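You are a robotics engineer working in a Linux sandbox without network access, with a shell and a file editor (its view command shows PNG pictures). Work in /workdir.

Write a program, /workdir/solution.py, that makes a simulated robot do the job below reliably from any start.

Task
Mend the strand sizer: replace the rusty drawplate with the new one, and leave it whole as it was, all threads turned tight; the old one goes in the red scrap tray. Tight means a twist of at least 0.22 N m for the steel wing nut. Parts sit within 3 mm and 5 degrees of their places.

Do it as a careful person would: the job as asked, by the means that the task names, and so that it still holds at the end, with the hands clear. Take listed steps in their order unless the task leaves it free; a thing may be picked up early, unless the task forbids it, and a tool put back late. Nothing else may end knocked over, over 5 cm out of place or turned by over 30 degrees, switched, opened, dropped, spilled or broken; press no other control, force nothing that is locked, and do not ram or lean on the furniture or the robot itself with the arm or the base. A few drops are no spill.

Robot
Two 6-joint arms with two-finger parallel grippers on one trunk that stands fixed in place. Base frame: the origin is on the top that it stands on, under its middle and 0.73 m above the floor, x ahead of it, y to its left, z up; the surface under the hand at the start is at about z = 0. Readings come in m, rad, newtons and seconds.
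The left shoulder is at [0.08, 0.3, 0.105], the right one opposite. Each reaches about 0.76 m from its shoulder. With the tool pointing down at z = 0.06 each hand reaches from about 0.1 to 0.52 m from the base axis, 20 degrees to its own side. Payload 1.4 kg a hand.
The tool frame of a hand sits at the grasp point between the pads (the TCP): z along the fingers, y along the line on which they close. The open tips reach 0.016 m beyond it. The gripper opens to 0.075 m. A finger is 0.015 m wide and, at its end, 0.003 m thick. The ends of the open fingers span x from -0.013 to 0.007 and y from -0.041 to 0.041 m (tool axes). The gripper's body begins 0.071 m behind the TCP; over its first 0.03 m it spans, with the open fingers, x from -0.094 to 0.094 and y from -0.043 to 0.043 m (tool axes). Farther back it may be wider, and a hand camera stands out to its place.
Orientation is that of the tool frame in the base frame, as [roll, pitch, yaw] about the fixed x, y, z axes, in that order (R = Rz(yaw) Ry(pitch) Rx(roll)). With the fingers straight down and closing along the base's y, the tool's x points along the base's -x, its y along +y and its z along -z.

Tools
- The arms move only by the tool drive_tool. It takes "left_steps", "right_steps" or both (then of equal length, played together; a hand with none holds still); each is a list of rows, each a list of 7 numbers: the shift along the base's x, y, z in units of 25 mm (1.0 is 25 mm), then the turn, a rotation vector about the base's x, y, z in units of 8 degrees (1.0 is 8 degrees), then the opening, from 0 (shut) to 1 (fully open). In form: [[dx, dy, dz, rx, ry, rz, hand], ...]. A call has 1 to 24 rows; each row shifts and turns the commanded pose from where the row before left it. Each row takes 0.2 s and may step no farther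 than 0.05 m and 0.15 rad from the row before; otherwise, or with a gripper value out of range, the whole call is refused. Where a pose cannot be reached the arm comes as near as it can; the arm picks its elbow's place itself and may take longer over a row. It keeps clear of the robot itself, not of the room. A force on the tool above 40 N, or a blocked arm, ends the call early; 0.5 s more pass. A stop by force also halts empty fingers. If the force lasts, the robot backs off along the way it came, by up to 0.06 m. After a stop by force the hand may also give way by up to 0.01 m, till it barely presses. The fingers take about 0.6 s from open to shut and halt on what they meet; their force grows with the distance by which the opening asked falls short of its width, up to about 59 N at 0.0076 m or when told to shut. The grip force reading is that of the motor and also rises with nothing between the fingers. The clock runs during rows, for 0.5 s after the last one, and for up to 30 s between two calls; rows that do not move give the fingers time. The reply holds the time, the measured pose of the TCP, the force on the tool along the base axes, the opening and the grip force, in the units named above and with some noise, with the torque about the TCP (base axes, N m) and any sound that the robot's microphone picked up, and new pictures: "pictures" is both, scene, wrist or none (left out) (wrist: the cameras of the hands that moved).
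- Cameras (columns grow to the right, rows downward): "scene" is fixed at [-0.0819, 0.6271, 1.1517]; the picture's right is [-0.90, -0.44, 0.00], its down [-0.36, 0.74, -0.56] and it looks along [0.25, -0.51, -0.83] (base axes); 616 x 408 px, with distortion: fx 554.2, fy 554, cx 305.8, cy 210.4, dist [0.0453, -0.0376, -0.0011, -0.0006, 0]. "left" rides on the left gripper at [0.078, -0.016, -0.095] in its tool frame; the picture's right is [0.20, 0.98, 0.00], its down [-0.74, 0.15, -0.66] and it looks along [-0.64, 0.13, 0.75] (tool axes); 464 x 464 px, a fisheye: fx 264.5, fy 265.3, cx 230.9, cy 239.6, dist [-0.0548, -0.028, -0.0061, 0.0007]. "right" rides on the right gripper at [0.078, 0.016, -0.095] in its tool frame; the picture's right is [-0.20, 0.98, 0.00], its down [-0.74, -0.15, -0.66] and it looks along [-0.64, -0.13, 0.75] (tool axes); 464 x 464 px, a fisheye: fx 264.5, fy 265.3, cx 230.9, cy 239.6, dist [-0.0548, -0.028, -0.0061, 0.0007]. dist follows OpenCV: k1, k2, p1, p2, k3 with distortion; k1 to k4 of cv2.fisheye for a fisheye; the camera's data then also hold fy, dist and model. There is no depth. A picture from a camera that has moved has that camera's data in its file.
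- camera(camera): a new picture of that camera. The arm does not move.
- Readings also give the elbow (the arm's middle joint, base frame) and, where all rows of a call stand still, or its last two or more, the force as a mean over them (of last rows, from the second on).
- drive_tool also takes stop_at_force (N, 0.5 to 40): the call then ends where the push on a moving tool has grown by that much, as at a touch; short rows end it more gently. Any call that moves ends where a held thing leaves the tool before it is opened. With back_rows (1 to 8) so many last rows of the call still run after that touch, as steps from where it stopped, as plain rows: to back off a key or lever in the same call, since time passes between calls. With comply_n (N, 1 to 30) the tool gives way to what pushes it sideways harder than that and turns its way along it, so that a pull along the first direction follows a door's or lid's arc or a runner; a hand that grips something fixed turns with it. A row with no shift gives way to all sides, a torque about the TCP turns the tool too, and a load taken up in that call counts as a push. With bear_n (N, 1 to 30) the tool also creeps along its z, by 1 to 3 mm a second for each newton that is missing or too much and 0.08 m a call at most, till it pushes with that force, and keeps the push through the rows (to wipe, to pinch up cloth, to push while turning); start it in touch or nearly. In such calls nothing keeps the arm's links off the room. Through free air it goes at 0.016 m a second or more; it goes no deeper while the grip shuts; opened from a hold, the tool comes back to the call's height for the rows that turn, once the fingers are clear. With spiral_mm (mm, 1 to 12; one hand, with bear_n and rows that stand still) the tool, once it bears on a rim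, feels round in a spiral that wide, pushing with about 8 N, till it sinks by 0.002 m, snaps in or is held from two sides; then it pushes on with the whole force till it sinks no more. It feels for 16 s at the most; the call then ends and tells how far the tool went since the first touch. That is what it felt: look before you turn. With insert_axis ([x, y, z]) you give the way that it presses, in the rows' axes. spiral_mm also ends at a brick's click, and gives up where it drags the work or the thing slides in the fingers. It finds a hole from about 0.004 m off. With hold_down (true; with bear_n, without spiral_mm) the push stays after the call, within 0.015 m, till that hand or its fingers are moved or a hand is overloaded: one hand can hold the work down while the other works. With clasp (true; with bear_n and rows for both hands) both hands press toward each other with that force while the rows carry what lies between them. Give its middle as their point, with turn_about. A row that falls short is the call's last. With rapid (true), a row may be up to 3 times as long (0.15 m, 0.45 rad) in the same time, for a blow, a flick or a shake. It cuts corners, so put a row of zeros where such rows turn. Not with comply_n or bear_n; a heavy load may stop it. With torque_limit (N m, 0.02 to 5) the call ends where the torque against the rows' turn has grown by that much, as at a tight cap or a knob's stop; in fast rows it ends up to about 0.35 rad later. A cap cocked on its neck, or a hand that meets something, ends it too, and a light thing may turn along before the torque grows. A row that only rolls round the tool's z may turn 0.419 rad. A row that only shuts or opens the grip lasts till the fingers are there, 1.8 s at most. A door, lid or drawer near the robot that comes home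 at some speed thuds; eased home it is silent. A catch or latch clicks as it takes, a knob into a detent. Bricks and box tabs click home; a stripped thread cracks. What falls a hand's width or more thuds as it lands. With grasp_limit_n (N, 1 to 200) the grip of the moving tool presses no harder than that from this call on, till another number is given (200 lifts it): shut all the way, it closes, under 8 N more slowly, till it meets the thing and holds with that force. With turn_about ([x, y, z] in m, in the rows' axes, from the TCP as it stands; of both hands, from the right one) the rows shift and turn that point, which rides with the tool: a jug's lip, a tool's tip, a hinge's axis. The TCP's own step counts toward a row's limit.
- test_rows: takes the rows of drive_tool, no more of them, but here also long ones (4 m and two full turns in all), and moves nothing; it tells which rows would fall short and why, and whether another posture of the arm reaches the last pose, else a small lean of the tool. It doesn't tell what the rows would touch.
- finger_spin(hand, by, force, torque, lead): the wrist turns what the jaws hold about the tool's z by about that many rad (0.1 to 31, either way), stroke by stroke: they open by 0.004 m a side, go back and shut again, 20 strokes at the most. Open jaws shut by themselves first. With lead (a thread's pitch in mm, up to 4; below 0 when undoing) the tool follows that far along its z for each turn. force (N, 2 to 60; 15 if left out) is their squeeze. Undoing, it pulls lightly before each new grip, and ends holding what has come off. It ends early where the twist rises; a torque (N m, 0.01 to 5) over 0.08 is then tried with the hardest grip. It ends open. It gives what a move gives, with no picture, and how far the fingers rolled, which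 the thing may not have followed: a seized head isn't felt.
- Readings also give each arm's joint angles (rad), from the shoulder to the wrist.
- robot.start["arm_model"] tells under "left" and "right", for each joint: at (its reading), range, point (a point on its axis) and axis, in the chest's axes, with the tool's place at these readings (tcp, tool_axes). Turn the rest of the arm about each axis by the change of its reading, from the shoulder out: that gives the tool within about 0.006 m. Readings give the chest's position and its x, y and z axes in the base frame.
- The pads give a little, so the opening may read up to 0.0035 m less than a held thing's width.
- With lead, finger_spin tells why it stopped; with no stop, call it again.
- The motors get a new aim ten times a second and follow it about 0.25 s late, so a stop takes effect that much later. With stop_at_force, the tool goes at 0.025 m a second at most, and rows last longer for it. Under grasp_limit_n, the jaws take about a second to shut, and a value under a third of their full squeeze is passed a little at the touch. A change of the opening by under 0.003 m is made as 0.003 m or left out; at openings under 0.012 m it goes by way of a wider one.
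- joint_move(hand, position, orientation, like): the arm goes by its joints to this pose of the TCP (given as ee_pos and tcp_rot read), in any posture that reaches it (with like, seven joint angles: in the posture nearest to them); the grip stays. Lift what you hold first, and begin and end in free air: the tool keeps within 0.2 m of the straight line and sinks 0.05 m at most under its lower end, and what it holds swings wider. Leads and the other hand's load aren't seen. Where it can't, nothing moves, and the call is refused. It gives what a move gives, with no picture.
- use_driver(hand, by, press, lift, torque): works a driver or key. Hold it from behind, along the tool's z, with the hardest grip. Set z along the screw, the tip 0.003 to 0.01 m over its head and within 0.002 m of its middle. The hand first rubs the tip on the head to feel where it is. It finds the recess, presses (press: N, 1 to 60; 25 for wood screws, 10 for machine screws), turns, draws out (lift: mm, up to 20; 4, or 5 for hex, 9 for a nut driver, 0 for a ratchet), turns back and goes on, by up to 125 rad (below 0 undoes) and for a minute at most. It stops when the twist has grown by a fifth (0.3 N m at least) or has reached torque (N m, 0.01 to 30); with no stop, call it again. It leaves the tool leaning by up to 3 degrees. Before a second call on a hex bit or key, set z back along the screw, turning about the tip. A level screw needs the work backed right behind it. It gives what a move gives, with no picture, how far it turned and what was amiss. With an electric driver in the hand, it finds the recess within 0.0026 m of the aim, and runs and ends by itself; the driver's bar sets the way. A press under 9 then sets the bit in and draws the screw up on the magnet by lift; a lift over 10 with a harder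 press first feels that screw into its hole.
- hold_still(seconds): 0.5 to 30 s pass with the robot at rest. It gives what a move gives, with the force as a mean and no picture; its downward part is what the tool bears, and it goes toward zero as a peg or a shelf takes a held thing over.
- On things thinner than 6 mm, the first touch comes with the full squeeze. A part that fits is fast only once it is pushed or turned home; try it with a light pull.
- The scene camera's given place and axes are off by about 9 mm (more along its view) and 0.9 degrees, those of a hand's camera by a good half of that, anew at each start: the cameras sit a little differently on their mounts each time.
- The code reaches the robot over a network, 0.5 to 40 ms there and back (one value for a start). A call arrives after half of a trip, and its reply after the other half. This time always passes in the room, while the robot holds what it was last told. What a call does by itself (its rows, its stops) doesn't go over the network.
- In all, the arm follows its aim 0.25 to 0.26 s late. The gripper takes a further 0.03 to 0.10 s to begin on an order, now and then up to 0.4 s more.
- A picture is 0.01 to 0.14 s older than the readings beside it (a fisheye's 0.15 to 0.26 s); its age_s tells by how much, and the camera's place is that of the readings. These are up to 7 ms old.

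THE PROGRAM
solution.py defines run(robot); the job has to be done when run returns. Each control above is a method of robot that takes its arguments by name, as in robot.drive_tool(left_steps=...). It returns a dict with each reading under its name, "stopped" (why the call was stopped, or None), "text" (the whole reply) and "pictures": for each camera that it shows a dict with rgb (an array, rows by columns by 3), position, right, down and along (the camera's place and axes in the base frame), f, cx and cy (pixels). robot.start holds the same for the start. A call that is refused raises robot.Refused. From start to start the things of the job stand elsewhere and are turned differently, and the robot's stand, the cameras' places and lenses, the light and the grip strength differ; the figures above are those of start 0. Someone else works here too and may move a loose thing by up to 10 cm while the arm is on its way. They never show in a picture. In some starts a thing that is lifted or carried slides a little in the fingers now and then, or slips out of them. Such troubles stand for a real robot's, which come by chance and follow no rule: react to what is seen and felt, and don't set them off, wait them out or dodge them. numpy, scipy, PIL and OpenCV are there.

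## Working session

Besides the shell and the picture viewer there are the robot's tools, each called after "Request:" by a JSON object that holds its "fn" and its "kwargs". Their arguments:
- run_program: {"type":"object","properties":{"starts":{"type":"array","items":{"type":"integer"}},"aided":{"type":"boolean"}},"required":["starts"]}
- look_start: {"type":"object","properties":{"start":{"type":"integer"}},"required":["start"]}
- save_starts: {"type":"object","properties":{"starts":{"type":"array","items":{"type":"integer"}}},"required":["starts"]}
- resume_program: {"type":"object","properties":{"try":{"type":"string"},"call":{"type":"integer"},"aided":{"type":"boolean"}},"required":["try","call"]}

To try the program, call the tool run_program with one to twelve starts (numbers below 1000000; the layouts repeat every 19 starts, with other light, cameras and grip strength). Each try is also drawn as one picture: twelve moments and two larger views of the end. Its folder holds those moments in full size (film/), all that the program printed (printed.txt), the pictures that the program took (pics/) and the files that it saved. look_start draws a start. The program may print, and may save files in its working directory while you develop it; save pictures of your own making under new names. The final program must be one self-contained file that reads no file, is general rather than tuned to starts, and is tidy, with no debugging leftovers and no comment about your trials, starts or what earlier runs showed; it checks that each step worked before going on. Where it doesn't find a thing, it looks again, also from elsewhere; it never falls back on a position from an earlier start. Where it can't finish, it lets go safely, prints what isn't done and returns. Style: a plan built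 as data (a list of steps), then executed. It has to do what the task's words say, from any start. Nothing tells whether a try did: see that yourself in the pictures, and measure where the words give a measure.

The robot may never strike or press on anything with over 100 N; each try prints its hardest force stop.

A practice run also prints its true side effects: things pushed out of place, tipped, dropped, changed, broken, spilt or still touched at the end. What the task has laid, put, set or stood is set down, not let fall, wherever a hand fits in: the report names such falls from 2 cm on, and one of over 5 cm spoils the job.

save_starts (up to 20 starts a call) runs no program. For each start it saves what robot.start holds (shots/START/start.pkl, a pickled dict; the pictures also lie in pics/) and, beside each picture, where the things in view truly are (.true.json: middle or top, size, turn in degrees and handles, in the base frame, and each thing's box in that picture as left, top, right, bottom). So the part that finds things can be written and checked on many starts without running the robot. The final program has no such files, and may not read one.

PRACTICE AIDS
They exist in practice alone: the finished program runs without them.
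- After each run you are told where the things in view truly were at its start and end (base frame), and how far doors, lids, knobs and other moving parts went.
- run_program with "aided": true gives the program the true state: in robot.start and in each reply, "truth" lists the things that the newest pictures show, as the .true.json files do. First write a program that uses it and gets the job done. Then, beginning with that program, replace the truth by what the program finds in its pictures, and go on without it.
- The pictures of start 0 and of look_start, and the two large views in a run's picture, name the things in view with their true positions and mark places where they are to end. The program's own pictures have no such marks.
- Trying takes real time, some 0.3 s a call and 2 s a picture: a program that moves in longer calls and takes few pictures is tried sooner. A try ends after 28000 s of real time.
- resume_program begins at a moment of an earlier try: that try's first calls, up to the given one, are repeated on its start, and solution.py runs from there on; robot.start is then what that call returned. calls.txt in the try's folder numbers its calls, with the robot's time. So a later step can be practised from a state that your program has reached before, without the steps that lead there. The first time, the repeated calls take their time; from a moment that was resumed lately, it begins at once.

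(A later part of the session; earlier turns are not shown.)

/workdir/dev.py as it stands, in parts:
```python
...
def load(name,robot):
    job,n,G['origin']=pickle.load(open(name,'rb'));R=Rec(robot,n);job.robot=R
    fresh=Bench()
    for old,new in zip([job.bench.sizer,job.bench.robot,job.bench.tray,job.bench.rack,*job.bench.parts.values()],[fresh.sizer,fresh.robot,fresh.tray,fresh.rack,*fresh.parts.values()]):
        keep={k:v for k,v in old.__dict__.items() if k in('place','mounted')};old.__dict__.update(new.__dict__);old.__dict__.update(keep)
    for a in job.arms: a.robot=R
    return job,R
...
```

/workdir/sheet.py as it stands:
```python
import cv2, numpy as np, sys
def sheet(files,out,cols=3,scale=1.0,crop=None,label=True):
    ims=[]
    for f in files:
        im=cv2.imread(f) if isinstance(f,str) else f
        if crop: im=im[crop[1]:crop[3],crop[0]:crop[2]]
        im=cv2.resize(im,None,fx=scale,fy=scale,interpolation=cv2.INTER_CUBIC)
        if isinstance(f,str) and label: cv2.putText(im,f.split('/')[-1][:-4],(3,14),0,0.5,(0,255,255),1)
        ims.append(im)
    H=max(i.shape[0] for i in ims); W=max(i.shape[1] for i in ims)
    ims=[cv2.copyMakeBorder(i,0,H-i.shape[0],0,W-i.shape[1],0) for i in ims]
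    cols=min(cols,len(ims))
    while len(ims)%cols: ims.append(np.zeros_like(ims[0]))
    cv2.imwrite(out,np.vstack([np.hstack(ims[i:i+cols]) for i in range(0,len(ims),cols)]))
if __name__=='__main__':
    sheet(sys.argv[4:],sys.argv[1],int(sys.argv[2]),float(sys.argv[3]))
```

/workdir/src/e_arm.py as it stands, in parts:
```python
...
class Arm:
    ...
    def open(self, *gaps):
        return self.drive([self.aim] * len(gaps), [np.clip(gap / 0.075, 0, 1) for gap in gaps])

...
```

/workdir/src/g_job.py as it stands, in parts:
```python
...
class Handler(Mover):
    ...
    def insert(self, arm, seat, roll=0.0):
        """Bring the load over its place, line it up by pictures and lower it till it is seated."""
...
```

```bash
cd /workdir && grep -v '  stroke' runs/018_start3/out.txt | sed -n '/== 3/,$p' | grep -v 'File\|\^\^' | sed 's/"stopped in row \([0-9]*\) [^:]*: the force on the tool changed.*/touch \1/' | cut -c1-200
```

```text
== 3 take_off left collar call 153 t=273.5 real 872
  choose #153 t=273.5 left collar left [ 0.   0.  18.5] lean 0 yaw -90
  go #156 t=278.0 tool [  1.37  73.86 149.58] roll -32 lag [ 1.4 -0.1 -1. ] F [ 0.4 -1.5  0.5] Tz 0.01 gap 40.3
  look 158 left tool [  0.69  76.15 148.43] located True jump [-0.45  1.44 -0.71  0.29  0.23  0.37]
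  settle #159 t=280.3 miss 1.0 tool [ -0.19  73.01 150.46] roll -32 lag [ 1.  -0.2 -1.4] F [-0.8  1.7 -1.2] Tz -0.01 gap 43.2
  look 161 left tool [ -1.03  74.82 116.82] located True jump [-0.32  0.09  0.09  0.03  0.07 -0.03]
  settle #162 t=283.2 miss 0.9 tool [  0.6   74.21 115.03] roll -32 lag [ 0.7  1.2 -0.9] F [-0.6  1.6 -0.4] Tz 0.01 gap 43.2
  look 165 left tool [  0.85  72.49 149.33] located True jump [ 0.1   0.39 -0.15  0.08  0.01  0.05]
       felt True held [ 1.56 -0.29 16.25] change [ 0.42  0.91  2.52 -1.02 -0.03 -0.99] at [  0.58  73.93 133.07  -1.25  -0.16  -1.12]
  lift #165 t=286.2 tool [  0.85  72.49 149.33] roll -32 lag [ 0.7 -0.7 -0.4] F [-0.9  0.8 -1. ] Tz -0.03 gap 20.8
  choose #165 t=286.2 clamp bar right [ 0.   0.  19.5] lean 0 yaw 90
  parking #165 t=286.2 clamp bar [-110.   -0.    0.    0.    0.    0.]
  parking #165 t=286.2 left collar [-100.  170.    0.    0.    0.    0.]
  go #167 t=291.7 tool [-98.02 168.28  34.46] roll -20 lag [ 1.6  0.3 -1.8] F [-0.7 -0.3  0.5] Tz 0.02 gap 20.8
  look 168 left tool [-98.02 168.28  34.46] located False jump [0. 0. 0. 0. 0. 0.]
       felt True held [ 1.73 -0.38 16.06] change [-0.09  0.17  0.19  0.1   0.    0.14] at [-98.52 170.23  18.43   0.1    0.18   0.31]
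  settle #169 t=292.7 miss 1.2 tool [-99.72 167.27  31.81] roll -20 lag [ 1.4 -0.5 -1.1] F [ 1.1  1.  -0.2] Tz 0.01 gap 20.8
   ! 171 [touch 4
  lower #171 t=294.9 above 3.7 tool [-100.56  168.53   19.69] roll -20 lag [0. 0. 0.] F [-0.3 -0.   0.5] Tz 0.00 gap 20.8
  look 175 left tool [-98.74 168.12  42.89] located False jump [0. 0. 0. 0. 0. 0.]
  follow #175 t=297.7 left collar True [-99.69 170.47   4.26   0.     0.    -0.32]
== 4 take_off right collar call 175 t=297.7 real 945
  choose #175 t=297.7 right collar right [ 0.   0.  18.5] lean 0 yaw 90
  go #177 t=304.5 tool [ 30.86 375.01 165.28] roll -0 lag [0.2 0.4 0.3] F [-0.2 -0.3 -0.3] Tz -0.01 gap 42.9
  go #179 t=309.4 tool [  0.24 -72.71 150.1 ] roll 42 lag [ 0.3  1.3 -0.4] F [0.5 0.7 0.6] Tz 0.00 gap 40.3
  look 181 right tool [ -1.15 -72.76 149.89] located True jump [-1.28  0.04 -0.21 -0.05  0.18 -0.02]
  settle #181 t=310.6 miss 1.8 tool [ -1.15 -72.76 149.89] roll 42 lag [ 0.2  1.2 -0.4] F [ 0.5 -0.4 -0.2] Tz 0.02 gap 43.2
  look 183 right tool [  0.03 -74.09 117.11] located True jump [-0.19 -0.21 -0.01 -0.02  0.11 -0.03]
  settle #184 t=313.7 miss 0.7 tool [ -0.63 -73.99 114.43] roll 42 lag [-0.4  1.2  0.1] F [0.2 0.5 0.2] Tz -0.03 gap 43.2
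  look 187 right tool [ -1.24 -73.52 146.67] located True jump [ 0.62 -0.5  -0.49 -0.08 -0.11 -0.08]
       felt True held [-0.4  -0.17 17.55] change [-0.1   0.31  0.3  -0.01  0.02 -0.02] at [ -1.07 -73.11 129.12   0.07  -0.17   0.01]
  lift #187 t=316.9 tool [ -1.24 -73.52 146.67] roll 42 lag [-1.8  2.  -1.2] F [-1.2 -1.5 -1.8] Tz 0.01 gap 20.8
  choose #187 t=316.9 clamp bar right [ 0.   0.  19.5] lean 0 yaw 90
  parking #187 t=316.9 clamp bar [-110.   -0.    0.    0.    0.    0.]
  parking #187 t=316.9 right collar [  80. -180.    0.    0.    0.  -90.]
  go #189 t=323.7 tool [  80.52 -178.45   36.53] roll -18 lag [ 0.7  1.4 -1.2] F [ 0.4  0.1 -0.4] Tz -0.03 gap 20.8
  look 190 right tool [  81.3  -175.98   37.25] located True jump [ 0.79  2.47  0.72  0.17 -0.17 -0.11]
       felt True held [-0.27 -0.14 17.34] change [-0.03 -0.13  0.21 -0.09 -0.01 -0.13] at [  81.81 -176.01   19.91    0.7    -0.43  -89.85]
  settle #191 t=324.8 miss 0.9 tool [  78.98 -179.58   32.45] roll -18 lag [-0.   1.8 -1.1] F [-2.7  -0.61 -1.2 ] Tz 0.00 gap 20.8
   ! 193 [touch 6
  lower #193 t=327.4 above 0.8 tool [  78.61 -180.34   18.1 ] roll -18 lag [0. 0. 0.] F [0.9 0.  1.2] Tz -0.03 gap 20.8
  look 197 right tool [  80.48 -180.24   38.01] located True jump [ 0.21 -1.12 -0.23 -0.21 -0.06  0.01]
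  follow #197 t=330.4 right collar True [  78.36 -181.46    0.85    0.      0.    -89.99]
== 5 take_off clamp bar call 197 t=330.4 real 1040
  choose #197 t=330.4 clamp bar right [ 0.   0.  19.5] lean 0 yaw 90
  go #199 t=336.2 tool [  0.36  -0.38 121.05] roll 33 lag [ 0.1 -0.2  0.1] F [ 0.3 -1.  -0.7] Tz -0.02 gap 42.9
  look 201 right tool [  0.16  -0.23 119.98] located True jump [-0.78 -0.06 -1.47 -0.11  0.15 -0.06]
  settle #201 t=337.5 miss 1.1 tool [  0.16  -0.23 119.98] roll 32 lag [ 0.7 -0.   0.5] F [ 0.6 -0.2  0.6] Tz 0.01 gap 54.8
  look 203 right tool [ -0.35  -0.72 102.34] located True jump [ 0.56 -0.71  0.03 -0.07  0.03 -0.14]
  settle #205 t=341.1 miss 0.9 tool [ 0.32  0.27 98.67] roll 33 lag [ 0.1  1.1 -0.5] F [0.7 1.7 0.2] Tz 0.01 gap 54.8
  look 208 right tool [  0.69   0.61 149.7 ] located True jump [-0.44  0.27  0.04  0.07  0.09  0.13]
       felt True held [-0.15 -0.   17.45] change [ 0.85  0.31  1.48 -0.18 -0.16 -0.18] at [  0.74   0.89 132.25  -0.07  -0.1    0.01]
  lift #208 t=345.0 tool [  0.69   0.61 149.7 ] roll 33 lag [0.9 1.  0.3] F [0.7 0.  0. ] Tz 0.03 gap 33.3
  parking #208 t=345.0 clamp bar [-110.   -0.    0.    0.    0.    0.]
  go #211 t=349.8 tool [-109.16   -0.33   37.89] roll 12 lag [ 0.9 -0.   0.5] F [ 0.1  0.4 -0.8] Tz -0.03 gap 33.3
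  look 212 right tool [-109.31   -1.88   38.09] located True jump [-0.16 -1.55  0.2  -0.29  0.04  0.15]
       felt True held [-0.52 -0.01 17.24] change [ 0.01  0.37  0.21 -0.05 -0.02 -0.11] at [-109.33   -1.18   20.86    0.06    0.13   -0.07]
  settle #213 t=350.8 miss 0.7 tool [-109.66   -0.45   32.78] roll 12 lag [1.3 0.1 1. ] F [-0.4 -0.8 -0.6] Tz 0.00 gap 33.3
   ! 215 [touch 4
  lower #215 t=353.0 above 3.3 tool [-110.73   -0.59   20.5 ] roll 12 lag [0. 0. 0.] F [ 1.  -0.3  1.1] Tz 0.01 gap 33.3
  look 219 right tool [-110.87   -1.9    42.43] located True jump [-0.94 -1.37 -1.1  -0.27  0.23 -0.04]
  follow #219 t=355.7 clamp bar True [-111.32   -1.87    3.48    0.      0.     -0.14]
== 6 scrap rusty plate call 219 t=355.7 real 1119
  choose #219 t=355.7 rusty plate left [ 0.  0. 50.] lean 0 yaw -90
  go #221 t=361.3 tool [  31.62 -294.46  164.6 ] roll -0 lag [ 0.3  0.7 -0.5] F [ 2.4 -0.3  1.2] Tz -0.02 gap 55.1
  go #223 t=366.1 tool [ -0.17   0.91 108.23] roll -26 lag [-0.2  0.9  3.5] F [-0.6  1.6 -1.2] Tz -0.02 gap 42.9
  look 225 left tool [ -1.34   1.62 106.18] located True jump [-1.18  1.1  -1.17  0.37  0.26 -0.06]
  settle #226 t=368.0 miss 1.1 tool [  0.23   0.83 104.23] roll -26 lag [-0.   1.3  2. ] F [-0.6  1.4 -1.4] Tz 0.00 gap 23.8
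  look 228 left tool [ 1.41 -0.34 75.7 ] located True jump [ 0.35  0.54 -0.4   0.09 -0.08  0.02]
  settle #230 t=371.4 miss 0.4 tool [-0.16  0.12 74.26] roll -26 lag [ 0.1  1.3 -0. ] F [ 0.6 -0.5 -0.4] Tz 0.04 gap 23.8
  look 233 left tool [  0.24  -0.71 134.47] located True jump [-0.1   0.3  -0.35  0.1   0.05  0.13]
       felt True held [ 0.49  0.19 50.58] change [-0.13 -0.2  -0.2  -0.11 -0.22  0.58] at [ 0.58 -1.07 83.89 -0.79 -0.48  0.6 ]
  lift #233 t=375.5 tool [  0.24  -0.71 134.47] roll -26 lag [ 0.4  0.6 -0.4] F [-1.61  2.8  -3.8 ] Tz 0.00 gap 2.0
  go #235 t=380.4 tool [ -4.5  261.13  94.38] roll -64 lag [1.6 1.5 0.9] F [ 0.2 -0.9  0. ] Tz 0.01 gap 2.0
  look 236 left tool [ -4.5  261.13  94.38] located False jump [0. 0. 0. 0. 0. 0.]
       felt False held [ 0.49  0.19 50.58] change [0. 0. 0. 0. 0. 0.] at [ -3.92 261.34  43.8   -0.14  -0.75   0.07]
  follow #236 t=380.4 scrap tray True [ 18.32 262.09  -1.36   0.     0.    -0.08]
  settle #237 t=381.9 miss 1.3 tool [ -6.53 261.33  82.39] roll -64 lag [0.6 1.  0.1] F [ 1.8 -0.4 -1.4] Tz 0.00 gap 2.0
   ! 239 [touch 5
  lower #239 t=384.9 above 0.6 tool [ -6.06 261.79  53.82] roll -64 lag [0. 0. 0.] F [-0.3 -0.5 -1.2] Tz 0.04 gap 2.0
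  look 244 left tool [ 13.93 261.35  84.47] located False jump [-0.  0. -0.  0. -0.  0.]
== 7 put_on new plate call 244 t=394.6 real 1244
  choose #244 t=394.6 new plate right [ 0.  0. 50.] lean 0 yaw 90
  go #246 t=400.0 tool [ 31.76 375.94 164.84] roll -1 lag [ 0.5  0.5 -0.1] F [ 0.6  0.4 -0.3] Tz -0.01 gap 74.9
  go #248 t=404.9 tool [  -0.18 -248.53   87.77] roll 86 lag [0.7 2.1 1.1] F [ 0.7 -0.4  0.4] Tz -0.04 gap 55.1
  look 250 right tool [  -0.62 -247.76   87.35] located False jump [0. 0. 0. 0. 0. 0.]
  follow #250 t=405.8 new plate True [  -1.07 -250.65    6.01    0.      0.      0.21]
  settle #251 t=407.0 miss 0.6 tool [  -0.78 -251.02   86.35] roll 87 lag [0.5 2.5 0.5] F [0.6 1.  0. ] Tz -0.03 gap 24.1
  look 253 right tool [  -2.56 -251.39   58.06] located False jump [0. 0. 0. 0. 0. 0.]
  follow #253 t=408.6 new plate True [  -1.48 -250.8     6.16    0.      0.     -0.01]
  settle #254 t=409.8 miss 1.0 tool [  -0.92 -250.9    55.41] roll 87 lag [-0.4  1.7 -0.2] F [ 0.1 -0.2  0.8] Tz 0.01 gap 24.1
  look 257 right tool [  -0.21 -252.05   76.33] located False jump [0. 0. 0. 0. 0. 0.]
       felt True held [-0.29  0.02 48.9 ] change [ 0.48  0.17  0.24 -0.   -0.12  0.1 ] at [  -0.23 -251.58   27.43    0.1    -0.08    0.14]
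  lift #257 t=412.3 tool [  -0.21 -252.05   76.33] roll 87 lag [ 0.4  0.5 -1.3] F [-0.1  0.4 -3. ] Tz 0.01 gap 2.0
  go #259 t=417.2 tool [ -1.85   2.57 136.5 ] roll 32 lag [-1.9  3.  -1.3] F [-1.5 -2.  -3.6] Tz 0.04 gap 2.0
  look 260 right tool [ -0.45   1.22 136.36] located True jump [ 1.4  -1.36 -0.14 -0.18 -0.12 -0.14]
       felt True held [-0.6  -0.22 48.91] change [ 0.24  0.31 -0.01  0.11 -0.18  0.14] at [ 0.1   2.19 87.46  0.43 -0.63  0.04]
  settle #262 t=419.1 miss 0.5 tool [  0.06  -0.46 135.31] roll 32 lag [-1.3  2.4 -0.3] F [ 1.1  1.  -0.3] Tz -0.01 gap 2.0
  look 263 right tool [ -0.65   0.21 134.99] located True jump [-0.71  0.67 -0.32  0.12  0.09 -0.02]
       felt True held [-0.8  -0.22 48.93] change [-0.    0.2  -0.02  0.16  0.06 -0.05] at [-0.61  1.05 86.06  0.2   0.01 -0.01]
  settle #264 t=420.2 miss 0.5 tool [ -0.17  -0.41 131.64] roll 32 lag [-1.4  2.6 -0.6] F [ 1.   0.  -0.6] Tz 0.00 gap 2.0
  lower #265 t=421.7 above -2.6 tool [  1.29  -0.79 123.3 ] roll 32 lag [ 0.   2.4 -0.3] F [ 1.1  1.1 -1.1] Tz -0.01 gap 2.0
   ! 267 [touch 4
  lower #267 t=425.4 above 2.1 tool [ 0.07 -0.98 75.34] roll 33 lag [0. 0. 0.] F [-0.6  1.2  3. ] Tz -0.04 gap 2.0
Traceback (most recent call last):
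e_arm.Trouble: the new plate stuck on its way down
real 1349.1038753986359 cpu 50.164939699
```

```bash
cd /workdir && grep -v '  stroke' runs/018_start2/out.txt | sed -n '/== 5/,$p' | grep -v 'File\|\^\^' | sed 's/"stopped in row \([0-9]*\) [^:]*: the force on the tool changed.*/touch \1/' | cut -c1-200; echo; grep -v 'File\|\^\^' runs/018_start11/out.txt | cut -c1-180
```

```text
== 5 take_off clamp bar call 195 t=325.2 real 1030
  choose #195 t=325.2 clamp bar left [ 0.   0.  19.5] lean 0 yaw -90
  go #197 t=331.9 tool [ -21.01 -397.77  164.64] roll 1 lag [ 1.1 -1.  -0.3] F [ 0.3 -0.1  1. ] Tz 0.01 gap 42.7
  go #199 t=337.9 tool [  0.42   0.9  120.09] roll -43 lag [ 0.5  0.8 -0.9] F [-0.  -0.3  1.1] Tz 0.02 gap 42.7
  look 201 left tool [ -0.04   2.25 118.71] located True jump [-0.75  0.75 -1.08  0.24  0.07 -0.04]
  settle #202 t=339.9 miss 0.8 tool [  0.52  -0.53 120.71] roll -42 lag [ 1.3  0.9 -1.6] F [-1.09  1.61 -0.6 ] Tz -0.04 gap 54.7
  look 204 left tool [  0.27   0.32 102.61] located True jump [ 0.22  0.72 -0.18  0.12 -0.01  0.03]
  settle #205 t=342.4 miss 0.9 tool [-0.11  0.   98.67] roll -43 lag [ 1.2  0.7 -1.4] F [1.   0.09 1.  ] Tz 0.03 gap 54.7
  look 208 left tool [  0.56  -1.7  148.72] located True jump [ 0.09 -0.25 -0.12 -0.07 -0.01  0.12]
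       felt True held [ 0.24  0.13 18.57] change [-0.25  0.34  0.34  0.44 -0.   -0.25] at [  0.69  -1.53 130.15   0.08  -0.25  -0.2 ]
  lift #208 t=346.1 tool [  0.56  -1.7  148.72] roll -43 lag [ 1.6 -0.5 -1.6] F [-1.79  2.11 -2.6 ] Tz -0.04 gap 33.1
  parking #208 t=346.1 clamp bar [-100.   -0.    0.    0.    0.    0.]
  go #211 t=351.0 tool [-98.76   0.22  37.24] roll -27 lag [ 1.3  0.3 -1.4] F [ 1.09 -1.31  0.3 ] Tz 0.03 gap 33.1
  look 212 left tool [-98.77   1.54  37.62] located True jump [-0.    1.32  0.38  0.23  0.06 -0.06]
       felt True held [ 0.02  0.07 18.5 ] change [-0.06 -0.22  0.07  0.15  0.01 -0.  ] at [-98.7    1.55  19.12   0.43  -0.24  -0.16]
  settle #213 t=352.1 miss 1.1 tool [-99.34  -0.52  33.96] roll -27 lag [ 1.9 -0.3 -0.9] F [ 0.5 -0.2  0. ] Tz -0.01 gap 33.1
   ! 215 [touch 4
  lower #215 t=354.4 above 1.6 tool [-99.96   0.51  20.15] roll -26 lag [0. 0. 0.] F [-0.49  1.1   0.3 ] Tz 0.00 gap 33.1
  look 219 left tool [-100.52    1.1    40.89] located True jump [-0.53  1.14 -0.8   0.23  0.15  0.  ]
  follow #219 t=357.5 clamp bar True [-100.92    1.37    1.39    0.      0.      0.08]
== 6 scrap rusty plate call 219 t=357.5 real 1111
  choose #219 t=357.5 rusty plate left [ 0.  0. 50.] lean 0 yaw -90
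  go #221 t=360.6 tool [ -1.33  -1.12 104.49] roll -42 lag [-1.3 -0.8 -0.5] F [-1.79  2.41 -1.2 ] Tz 0.05 gap 55.2
  look 223 left tool [ -0.81  -1.21 104.31] located True jump [ 0.52 -0.37 -0.39 -0.07  0.04  0.17]
  settle #223 t=361.6 miss 1.6 tool [ -0.81  -1.21 104.31] roll -42 lag [-1.3 -0.5 -0.3] F [-0.99  1.21 -1.2 ] Tz -0.01 gap 24.2
  look 225 left tool [ 0.03 -0.55 77.34] located True jump [-0.24  0.11  0.17  0.06  0.12 -0.05]
  settle #226 t=364.7 miss 0.6 tool [-0.09  0.45 74.13] roll -43 lag [-1.1 -0.7  0.4] F [ 0.7 -0.4  0.6] Tz 0.01 gap 24.2
  look 229 left tool [  0.85  -0.89 133.84] located True jump [ 0.26 -1.06 -0.22 -0.19 -0.06  0.02]
       felt True held [-0.53  0.27 49.47] change [ 0.15  0.11  0.09  0.04  0.01 -0.34] at [ 1.01 -1.65 84.37 -0.34 -0.14 -0.44]
  lift #229 t=368.8 tool [  0.85  -0.89 133.84] roll -43 lag [-0.5 -0.9 -0.2] F [ 1.2  -0.31 -0.9 ] Tz 0.06 gap 1.9
   ! 230 ['stopped in row 7 (left hand): the held thing left the tool; the commanded pose is now the measured one']
Traceback (most recent call last):
e_arm.Trouble: the left arm was stopped: stopped in row 7 (left hand): the held thing left the tool; the commanded pose is now the measured one
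real 1158.6072659492493 cpu 44.182051889

== 0 survey None call 0 t=0 real 0
  go #2 t=4.9 tool [256.   334.52 164.57] roll -0 lag [-1.1 -0.2 -0.4] F [0.1 0.  0. ] Tz 0.00 gap 75.0
  go #4 t=7.0 tool [ 257.08 -334.02  164.74] roll -0 lag [-0.   0.7 -0.2] F [0.8 0.  0. ] Tz 0.01 gap 75.0
  go #7 t=12.8 tool [ 17.36 294.58 185.57] roll -45 lag [-0.7  0.2  0.6] F [-1.1   0.49  0.2 ] Tz -0.01 gap 75.0
  look 8 left tool [ 25.11 303.91 184.65] located True jump [ 7.75  9.33 -0.92  1.42 -1.95 -0.66]
  find #8 t=12.8 scrap tray True [ 21.33 256.42  -5.3    0.     0.    -0.47]
  go #9 t=17.4 tool [ 20.61 301.5  185.21] roll 25 lag [0.1 0.3 0.2] F [ 0.5 -0.2  1.1] Tz -0.01 gap 75.0
  look 10 left tool [ 19.1  298.93 186.5 ] located True jump [-1.51 -2.57  1.28  0.62  0.14 -0.89]
  find #10 t=17.4 scrap tray True [ 18.72 258.2   -2.45   0.     0.     0.53]
  go #11 t=22.0 tool [ 22.89 293.38 185.35] roll 90 lag [-0.3  0.6  0.3] F [ 1.21 -0.69  1.4 ] Tz -0.03 gap 75.0
  look 12 left tool [ 22.89 293.37 185.35] located False jump [-0.   -0.01  0.01  0.    0.   -0.  ]
  find #12 t=22.0 scrap tray True [ 17.32 260.31  -4.23   0.     0.     0.14]
  go #14 t=26.6 tool [ 76.71 470.01 165.55] roll -0 lag [-0.3  0.5  0.6] F [-0.1  0.3  1. ] Tz 0.01 gap 75.0
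  go #16 t=31.2 tool [ 21.35 -22.45 184.46] roll 45 lag [ 0.6  0.3 -0.5] F [-0.5 -0.3  0.2] Tz -0.02 gap 75.0
  look 17 right tool [ 31.59 -21.89 186.18] located True jump [10.24  0.56  1.72 -2.41 -0.88  4.32]
  find #17 t=31.2 plate rack False 
  go #18 t=37.0 tool [ 34.3  -21.76 184.96] roll -25 lag [ 0.1  0.6 -0.1] F [1.4  0.21 1.2 ] Tz 0.02 gap 75.0
  look 19 right tool [ 33.08 -23.13 184.82] located True jump [-1.21 -1.37 -0.14 -0.21 -0.09  0.52]
  find #19 t=37.0 plate rack True [  -0.95 -249.96    0.64    0.      0.     -0.15]
  go #20 t=42.1 tool [ 30.73 -18.52 184.76] roll -90 lag [ 0.8 -0.6 -0.3] F [-1.    0.39 -0.9 ] Tz 0.03 gap 75.0
  look 21 right tool [ 29.15 -18.47 185.21] located True jump [-1.57  0.04  0.45 -0.01 -0.2   0.93]
  find #21 t=42.1 plate rack True [  -0.73 -248.11   -0.01    0.      0.     -0.07]
== 1 unscrew right wing nut call 21 t=42.1 real 125
  go #23 t=47.6 tool [ -0.39 -74.48 159.38] roll -0 lag [-0.4 -0.5  1.3] F [-1.1   0.29  0.3 ] Tz -0.03 gap 75.0
  look 24 right tool [ -0.94 -73.84 159.87] located True jump [-0.55  0.64  0.49  0.22 -0.13 -0.39]
  follow_nut #24 t=47.6 right wing nut True [  0.   -74.   109.91   0.     0.    90.08]
  look 27 right tool [ -0.12 -74.48 157.73] located True jump [-0.23 -0.6  -0.4  -0.11  0.11 -0.2 ]
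  look 29 right tool [ -0.32 -74.83 131.89] located True jump [-0.25 -0.34 -0.04 -0.09  0.07 -0.03]
  follow_nut #29 t=52.7 right wing nut True [  0.   -74.   109.75   0.     0.    89.39]
  settle #30 t=53.9 miss 0.9 tool [  0.07 -73.35 129.12] roll 53 lag [-0.2  0.4  0.4] F [ 0.4 -0.1  1.1] Tz 0.02 gap 63.9
  stroke #32 t=56.1 None z 109.9 tool [ -0.64 -74.27 128.96] roll 89 lag [-0.8 -0.3 -0.4] F [-0.1  0.3  0.6] Tz -0.11 gap 17.9
  stroke #35 t=65.2 None z 110.5 tool [  0.13 -75.19 130.96] roll 90 lag [ 0.1 -1.2  0.9] F [-0.2 -0.   0.7] Tz -0.06 gap 17.7
  stroke #38 t=73.7 None z 111.1 tool [ -0.09 -74.66 131.4 ] roll 90 lag [-0.1 -0.7  0.7] F [ 1.31 -1.19  0.5 ] Tz -0.02 gap 17.7
  stroke #41 t=82.2 None z 111.7 tool [  0.23 -75.03 131.85] roll 90 lag [ 0.2 -1.   0.5] F [-1.    0.49  0.3 ] Tz -0.04 gap 17.3
  stroke #44 t=90.9 None z 112.4 tool [  0.04 -75.03 132.59] roll 90 lag [-0.  -1.   0.7] F [-0.22  2.1   5.4 ] Tz -0.08 gap 17.3
  stroke #47 t=99.6 None z 113.0 tool [  0.05 -75.22 133.3 ] roll 90 lag [-0.  -1.2  0.8] F [-0.51  0.9   3.4 ] Tz -0.04 gap 17.3
  stroke #50 t=108.5 None z 113.6 tool [  0.39 -74.87 133.86] roll 90 lag [ 0.3 -0.9  0.7] F [ 0.51 -0.7   5.5 ] Tz -0.08 gap 17.3
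  stroke #53 t=117.4 None z 114.2 tool [  0.22 -74.96 134.94] roll 90 lag [ 0.2 -1.   1.1] F [-0.41  1.3   4.8 ] Tz -0.06 gap 17.3
  stroke #56 t=126.0 None z 114.9 tool [ -0.01 -74.77 134.98] roll 90 lag [-0.  -0.8  0.6] F [0.19 0.6  4.5 ] Tz -0.04 gap 17.3
  stroke #59 t=134.6 None z 115.5 tool [  0.2  -74.64 135.82] roll 90 lag [ 0.2 -0.6  0.8] F [ 0.7  -0.49  4.7 ] Tz -0.05 gap 17.3
  stroke #62 t=143.4 None z 116.1 tool [  0.15 -74.42 136.58] roll 90 lag [ 0.1 -0.4  0.9] F [ 0.61 -0.69  4.2 ] Tz -0.06 gap 17.3
  comes_off #64 t=145.3 False tool [  0.06 -74.4  136.79] roll 90 lag [-0.  -0.4  1.1] F [1.3  0.51 7.1 ] Tz -0.03 gap 17.3
  stroke #67 t=153.8 None z 116.7 tool [  0.68 -75.6  137.43] roll 90 lag [ 0.7 -1.6  1.2] F [-1.21  1.19  3.8 ] Tz -0.04 gap 17.3
  comes_off #69 t=155.7 False tool [  0.4  -75.07 138.32] roll 90 lag [ 0.4 -1.1  2.1] F [-0.2  0.3 11.8] Tz -0.03 gap 17.3
  stroke #72 t=164.3 None z 117.4 tool [  0.72 -74.98 137.83] roll 90 lag [ 0.7 -1.   0.9] F [0.29 0.8  4.1 ] Tz -0.04 gap 17.3
  comes_off #73 t=165.3 True tool [  0.46 -74.41 143.48] roll 90 lag [ 0.4 -0.4 -0.5] F [ 0.01 -0.8  -0.7 ] Tz -0.03 gap 17.3
  look 75 right tool [ -0.55 -73.58 165.3 ] located True jump [-0.79 -0.08 -0.28  0.04  0.21 -0.25]
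       felt True held [-0.81  0.17 20.15] change [  0.13   0.06  -0.03  -0.04   0.12 -13.37] at [  0.12 -71.92 145.21  -1.2   -5.53 108.25]
  lift #75 t=166.8 tool [ -0.55 -73.58 165.3 ] roll 90 lag [ 0.2  0.5 -0.3] F [0.7  0.01 0.  ] Tz 0.02 gap 17.3
  choose #75 t=166.8 clamp bar right [ 0.   0.  19.5] lean 0 yaw 90
  parking #75 t=166.8 clamp bar [100.  80.   0.   0.   0. -15.]
  parking #75 t=166.8 right wing nut [  90. -150.    0.    0.    0.   30.]
  go #77 t=174.3 tool [  89.34 -150.2    41.42] roll 46 lag [-0.4  0.5  1.3] F [0.2 0.1 0.4] Tz 0.02 gap 17.3
  look 78 right tool [  89.02 -150.64   42.1 ] located True jump [-0.32 -0.43  0.67 -0.03  0.03 -0.2 ]
       felt True held [-0.84  0.18 20.24] change [ 0.02  0.02 -0.09 -0.06  0.13 -0.44] at [  89.47 -149.89   21.86   -0.08   -0.04   29.61]
  settle #79 t=175.6 miss 0.7 tool [  89.72 -150.92   34.74] roll 46 lag [-0.3  0.4  0.8] F [-0.4  0.2  0. ] Tz 0.01 gap 17.3
   ! 81 ["stopped in row 5 (right hand): the force on the tool changed by as much as was asked; the commanded pose now lies on the row's line, as far along as the tool got"]
  lower #81 t=178.1 above 0.5 tool [  89.98 -150.92   20.77] roll 47 lag [0. 0. 0.] F [-0.5  0.4  0.3] Tz -0.01 gap 17.3
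  look 85 right tool [  89.81 -151.8    47.25] located True jump [ 0.22 -0.17 -0.96  0.05 -0.11  0.13]
  follow #85 t=181.2 right wing nut True [  89.8  -150.99    0.29    0.      0.     30.49]
== 2 unscrew left wing nut call 85 t=181.2 real 552
  go #87 t=185.6 tool [ -0.44  75.51 157.96] roll 0 lag [-0.3  1.4 -0.2] F [-0.39 -1.5  -0.6 ] Tz 0.00 gap 40.3
  look 88 right tool [  2.58  77.35 158.11] located True jump [ 3.01  1.84  0.15  0.38 -0.43  0.1 ]
  follow_nut #88 t=185.6 left wing nut False [  0.  74. 110.   0.   0.   0.]
Traceback (most recent call last):
e_arm.Trouble: the left wing nut cannot be made out
real 565.1353509426117 cpu 26.63066887
```

View /workdir/runs/018_start2/film.png

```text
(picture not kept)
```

```bash
cd /workdir && d=runs/018_start3 && python3 sheet.py tmp/a.png 3 0.62 $d/v0165.jpg $d/v0175.jpg $d/v0208.jpg $d/v0233.jpg $d/v0236.jpg $d/v0244.jpg $d/v0253.jpg $d/v0263.jpg runs/018_start11/v0088.jpg; tail -3 runs/018_start2/calls.txt; python3 - <<'E'
import pickle
L=pickle.load(open('/workdir/runs/018_start2/log.pkl','rb'))
print(L[-1][1]);print(L[-1][2]['text'])
E
```

```text
228 368.8 s drive_tool
229 368.8 s camera
230 370.9 s drive_tool
{'left_steps': [[np.float64(0.23199999999999998), np.float64(0.5079999999999999), np.float64(-0.004), np.float64(-0.0222021145613194), np.float64(0.02076972007349234), np.float64(-0.00787816968304882), 0.0], [np.float64(0.236), np.float64(0.5079999999999999), np.float64(-0.004), np.float64(-0.0222021145613194), np.float64(0.02076972007349234), np.float64(-0.008594366926962348), 0.0], [np.float64(0.188), np.float64(0.5319999999999999), np.float64(0.0), np.float64(0.00787816968304882), np.float64(0.009310564170875876), np.float64(0.002864788975654116), 0.0], [np.float64(0.188), np.float64(0.5319999999999999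), np.float64(0.0), np.float64(0.00787816968304882), np.float64(0.009310564170875876), np.float64(0.002148591731740587), 0.0], [np.float64(0.13199999999999998), np.float64(0.5319999999999999), np.float64(0.0), np.float64(0.007161972439135291), np.float64(0.009310564170875876), np.float64(0.002864788975654116), 0.0], [np.float64(0.13199999999999998), np.float64(0.5319999999999999), np.float64(0.004), np.float64(0.007161972439135291), np.float64(0.010026761414789406), np.float64(0.002148591731740587), 0.0], [np.float64(0.08), np.float64(0.5279999999999999), np.float64(-0.0), np.float64(0.0064457751952217614), np.float64(0.010026761414789406), np.float64(0.002864788975654116), 0.0], [np.float64(0.08), np.float64(0.5279999999999999), np.float64(0.0), np.float64(0.0064457751952217614), np.float64(0.010026761414789406), np.float64(0.002148591731740587), 0.0], [np.float64(0.055999999999999994), np.float64(1.032), np.float64(0.004), np.float64(0.011459155902616465), np.float64(0.02076972007349234), np.float64(0.005013380707394703), 0.0], [np.float64(-0.047999999999999994), np.float64(1.008), np.float64(0.0), np.float64(0.010026761414789406), np.float64(0.02076972007349234), np.float64(0.005013380707394703), 0.0], [np.float64(-0.13999999999999999), np.float64(0.968), np.float64(0.004), np.float64(0.008594366926962348), np.float64(0.021485917317405873), np.float64(0.005013380707394703), 0.0], [np.float64(-0.22399999999999998), np.float64(0.9159999999999999), np.float64(0.004), np.float64(0.007161972439135291), np.float64(0.021485917317405873), np.float64(0.005013380707394703), 0.0], [np.float64(-0.308), np.float64(0.864), np.float64(0.0), np.float64(0.005729577951308232), np.float64(0.0222021145613194), np.float64(0.005013380707394703), 0.0], [np.float64(-0.38399999999999995), np.float64(0.8039999999999999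), np.float64(0.004), np.float64(0.004297183463481174), np.float64(0.021485917317405873), np.float64(0.005013380707394703), 0.0], [np.float64(-0.444), np.float64(0.736), np.float64(0.004), np.float64(0.002148591731740587), np.float64(0.021485917317405873), np.float64(0.005013380707394703), 0.0]]}
clock: 370.9
left_ee_pos: [0.3092, 0.1439, 0.1363]
left_tcp_rot: [3.128, -0.025, 1.601]
left_wrist_force: [1.7, -1.0, 0.6]
left_ft_torque: [0.03, -0.03, -0.01]
left_finger_gap: 0.0
left_finger_force: 37.3
left_joint angles: [0.688, 0.19, 0.0, 1.576, 1.381, 1.599, -0.853]
left_elbow: [0.114, 0.2549, 0.364]
right_ee_pos: [0.2589, -0.3394, 0.1655]
right_tcp_rot: [-3.11, -0.012, 2.941]
right_wrist_force: [0.9, -0.9, 0.0]
right_ft_torque: [-0.02, 0.02, 0.02]
right_finger_gap: 0.0427
right_finger_force: 0.0
right_joint angles: [-0.175, -0.075, 0.0, 1.738, 1.491, 1.602, 0.026]
right_elbow: [0.0603, -0.2999, 0.3681]
left joints allow a turn about the tool's z of: [1.222, -3.142]
chest position: [-0.0001, -0.0, 0.1051]
chest axes: [[1.0, 0.0, 0.0], [0.0, 1.0, 0.0], [0.0, 0.0, 1.0]]
stopped in row 7 (left hand): the held thing left the tool; the commanded pose is now the measured one
```

View /workdir/tmp/a.png

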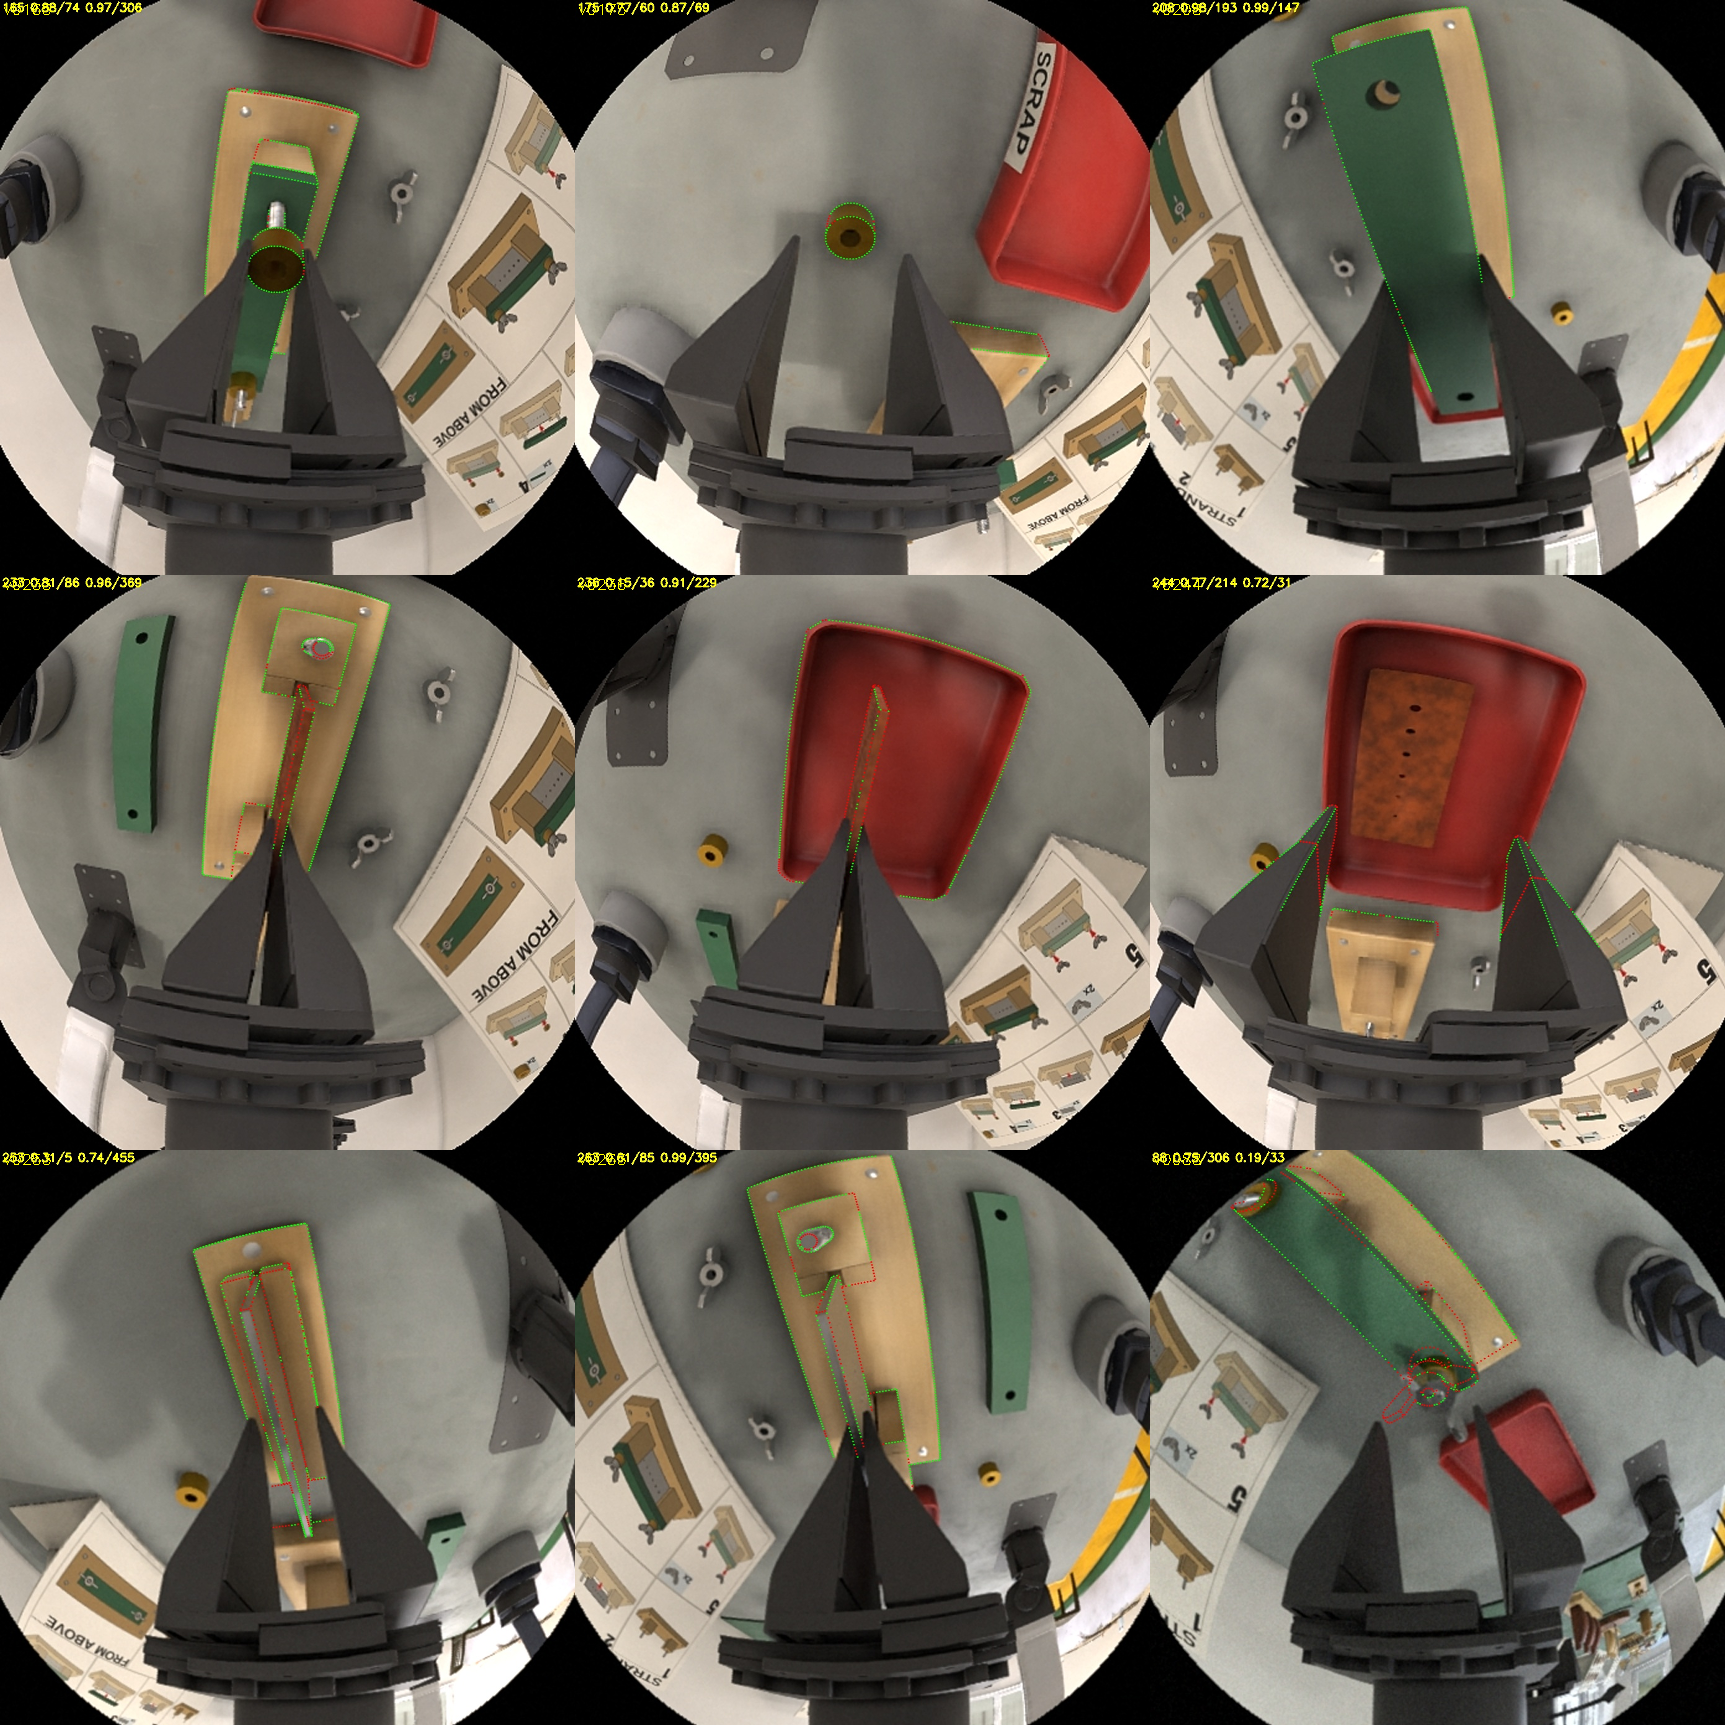

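```bash
cd /workdir && cat > solution.py <<'E'
import sys; sys.path.insert(0,'/workdir')
import pickle, numpy as np
def run(R):
    rows=[list(map(float,r)) for r in pickle.load(open('/workdir/runs/018_start2/log.pkl','rb'))[-1][1]['left_steps']]
    for i,row in enumerate(rows[:11]):
        r=R.drive_tool(left_steps=[row],pictures='wrist' if i in(1,3,6,10) else 'none')
        print(i,r['clock'],np.round(np.array(r['left_ee_pos'])*1000,1),r['left_wrist_force'],r['left_finger_gap'],r['left_finger_force'],r['stopped'],[(t['centre'],t['yaw'],t['tilt']) for t in r.get('truth',[]) if 'rusty' in t['name']])
E
```

```text
(no output)
```

Request:
{"fn": "resume_program", "kwargs": {"try": "018_start2", "call": 229, "aided": true}}

```text
start 2: the program ran to its end; ended at 377 s after 11 calls; force stops 0; side effects: sizer old is still touched; picture: runs/019_start2/film.png
truly, at the start (base frame, m): new drawplate middle [0.28, -0.19, 0.034], turned -90.0 degrees; green clamp bar middle [0.28, 0.06, 0.088], turned -90.0 degrees; brass collar middle [0.28, 0.134, 0.103], turned -90.0 degrees; brass collar middle [0.28, -0.014, 0.103], turned -90.0 degrees; steel wing nut middle [0.28, 0.134, 0.122], turned -90.0 degrees; steel wing nut middle [0.28, -0.014, 0.122], turned -90.0 degrees; rusty drawplate middle [0.28, 0.06, 0.052], turned -90.0 degrees; sizer scrap top [0.3, 0.32, 0.004], turned -90.0 degrees; red scrap tray middle [0.3, 0.32, 0.015], turned -90.0 degrees; leaflet middle [0.592, -0.07, 0.133], turned -71.0 degrees
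truly, at the end (base frame, m): new drawplate middle [0.28, -0.19, 0.034], turned -90.0 degrees; green clamp bar middle [0.18, 0.061, 0.008], turned -90.0 degrees; brass collar middle [0.37, 0.06, 0.007], turned -90.0 degrees; brass collar middle [0.2, -0.11, 0.007], turned -63.0 degrees; steel wing nut middle [0.38, 0.152, 0.012], turned -60.0 degrees; steel wing nut middle [0.38, -0.071, 0.012], turned -119.0 degrees; rusty drawplate middle [0.308, 0.24, 0.11], turned -90.0 degrees; sizer scrap top [0.3, 0.32, 0.004], turned -90.0 degrees; red scrap tray middle [0.3, 0.32, 0.015], turned -90.0 degrees; leaflet middle [0.592, -0.07, 0.133], turned -71.0 degrees
0 369.6 [286.6  72.2 135.9] [1.8, -1.8, -0.8] 0.0019 53.8 None [([0.285, 0.071, 0.111], -91.0, 1)]
1 370.4 [292.3  85.9 136.5] [0.9, -1.9, -0.5] 0.0019 53.8 None [([0.291, 0.085, 0.112], -91.0, 1)]
2 371.1 [296.9  98.8 135.2] [1.6, -3.0, -0.1] 0.0019 54.2 None [([0.295, 0.097, 0.108], -91.0, 1)]
3 371.8 [301.7 112.8 134.6] [0.8, -1.2, 0.0] 0.0019 54.6 None [([0.3, 0.111, 0.107], -91.0, 1)]
4 372.6 [304.7 126.1 134.9] [1.0, -1.8, -1.0] 0.0019 54.0 None [([0.303, 0.124, 0.107], -91.0, 1)]
5 373.3 [309.1 138.4 136. ] [0.5, -1.4, -0.5] 0.0019 54.0 None [([0.307, 0.136, 0.109], -90.0, 1)]
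6 374.1 [311.  152.2 136. ] [1.4, -1.9, -0.2] 0.0019 53.8 None [([0.309, 0.15, 0.109], -90.0, 1)]
7 374.8 [313.3 165.1 136.6] [0.9, -0.1, -0.6] 0.0019 53.5 None [([0.312, 0.162, 0.109], -90.0, 1)]
8 375.6 [315.4 191.6 136.8] [1.1, -0.9, -0.3] 0.0019 54.1 None [([0.314, 0.189, 0.11], -90.0, 1)]
9 376.3 [313.  218.3 136.9] [1.3, -1.1, -1.4] 0.0019 54.1 None [([0.312, 0.215, 0.11], -90.0, 1)]
10 377.1 [309.3 242.8 136.8] [1.0, -1.2, -0.4] 0.0019 54.0 None [([0.308, 0.24, 0.11], -90.0, 1)]
```

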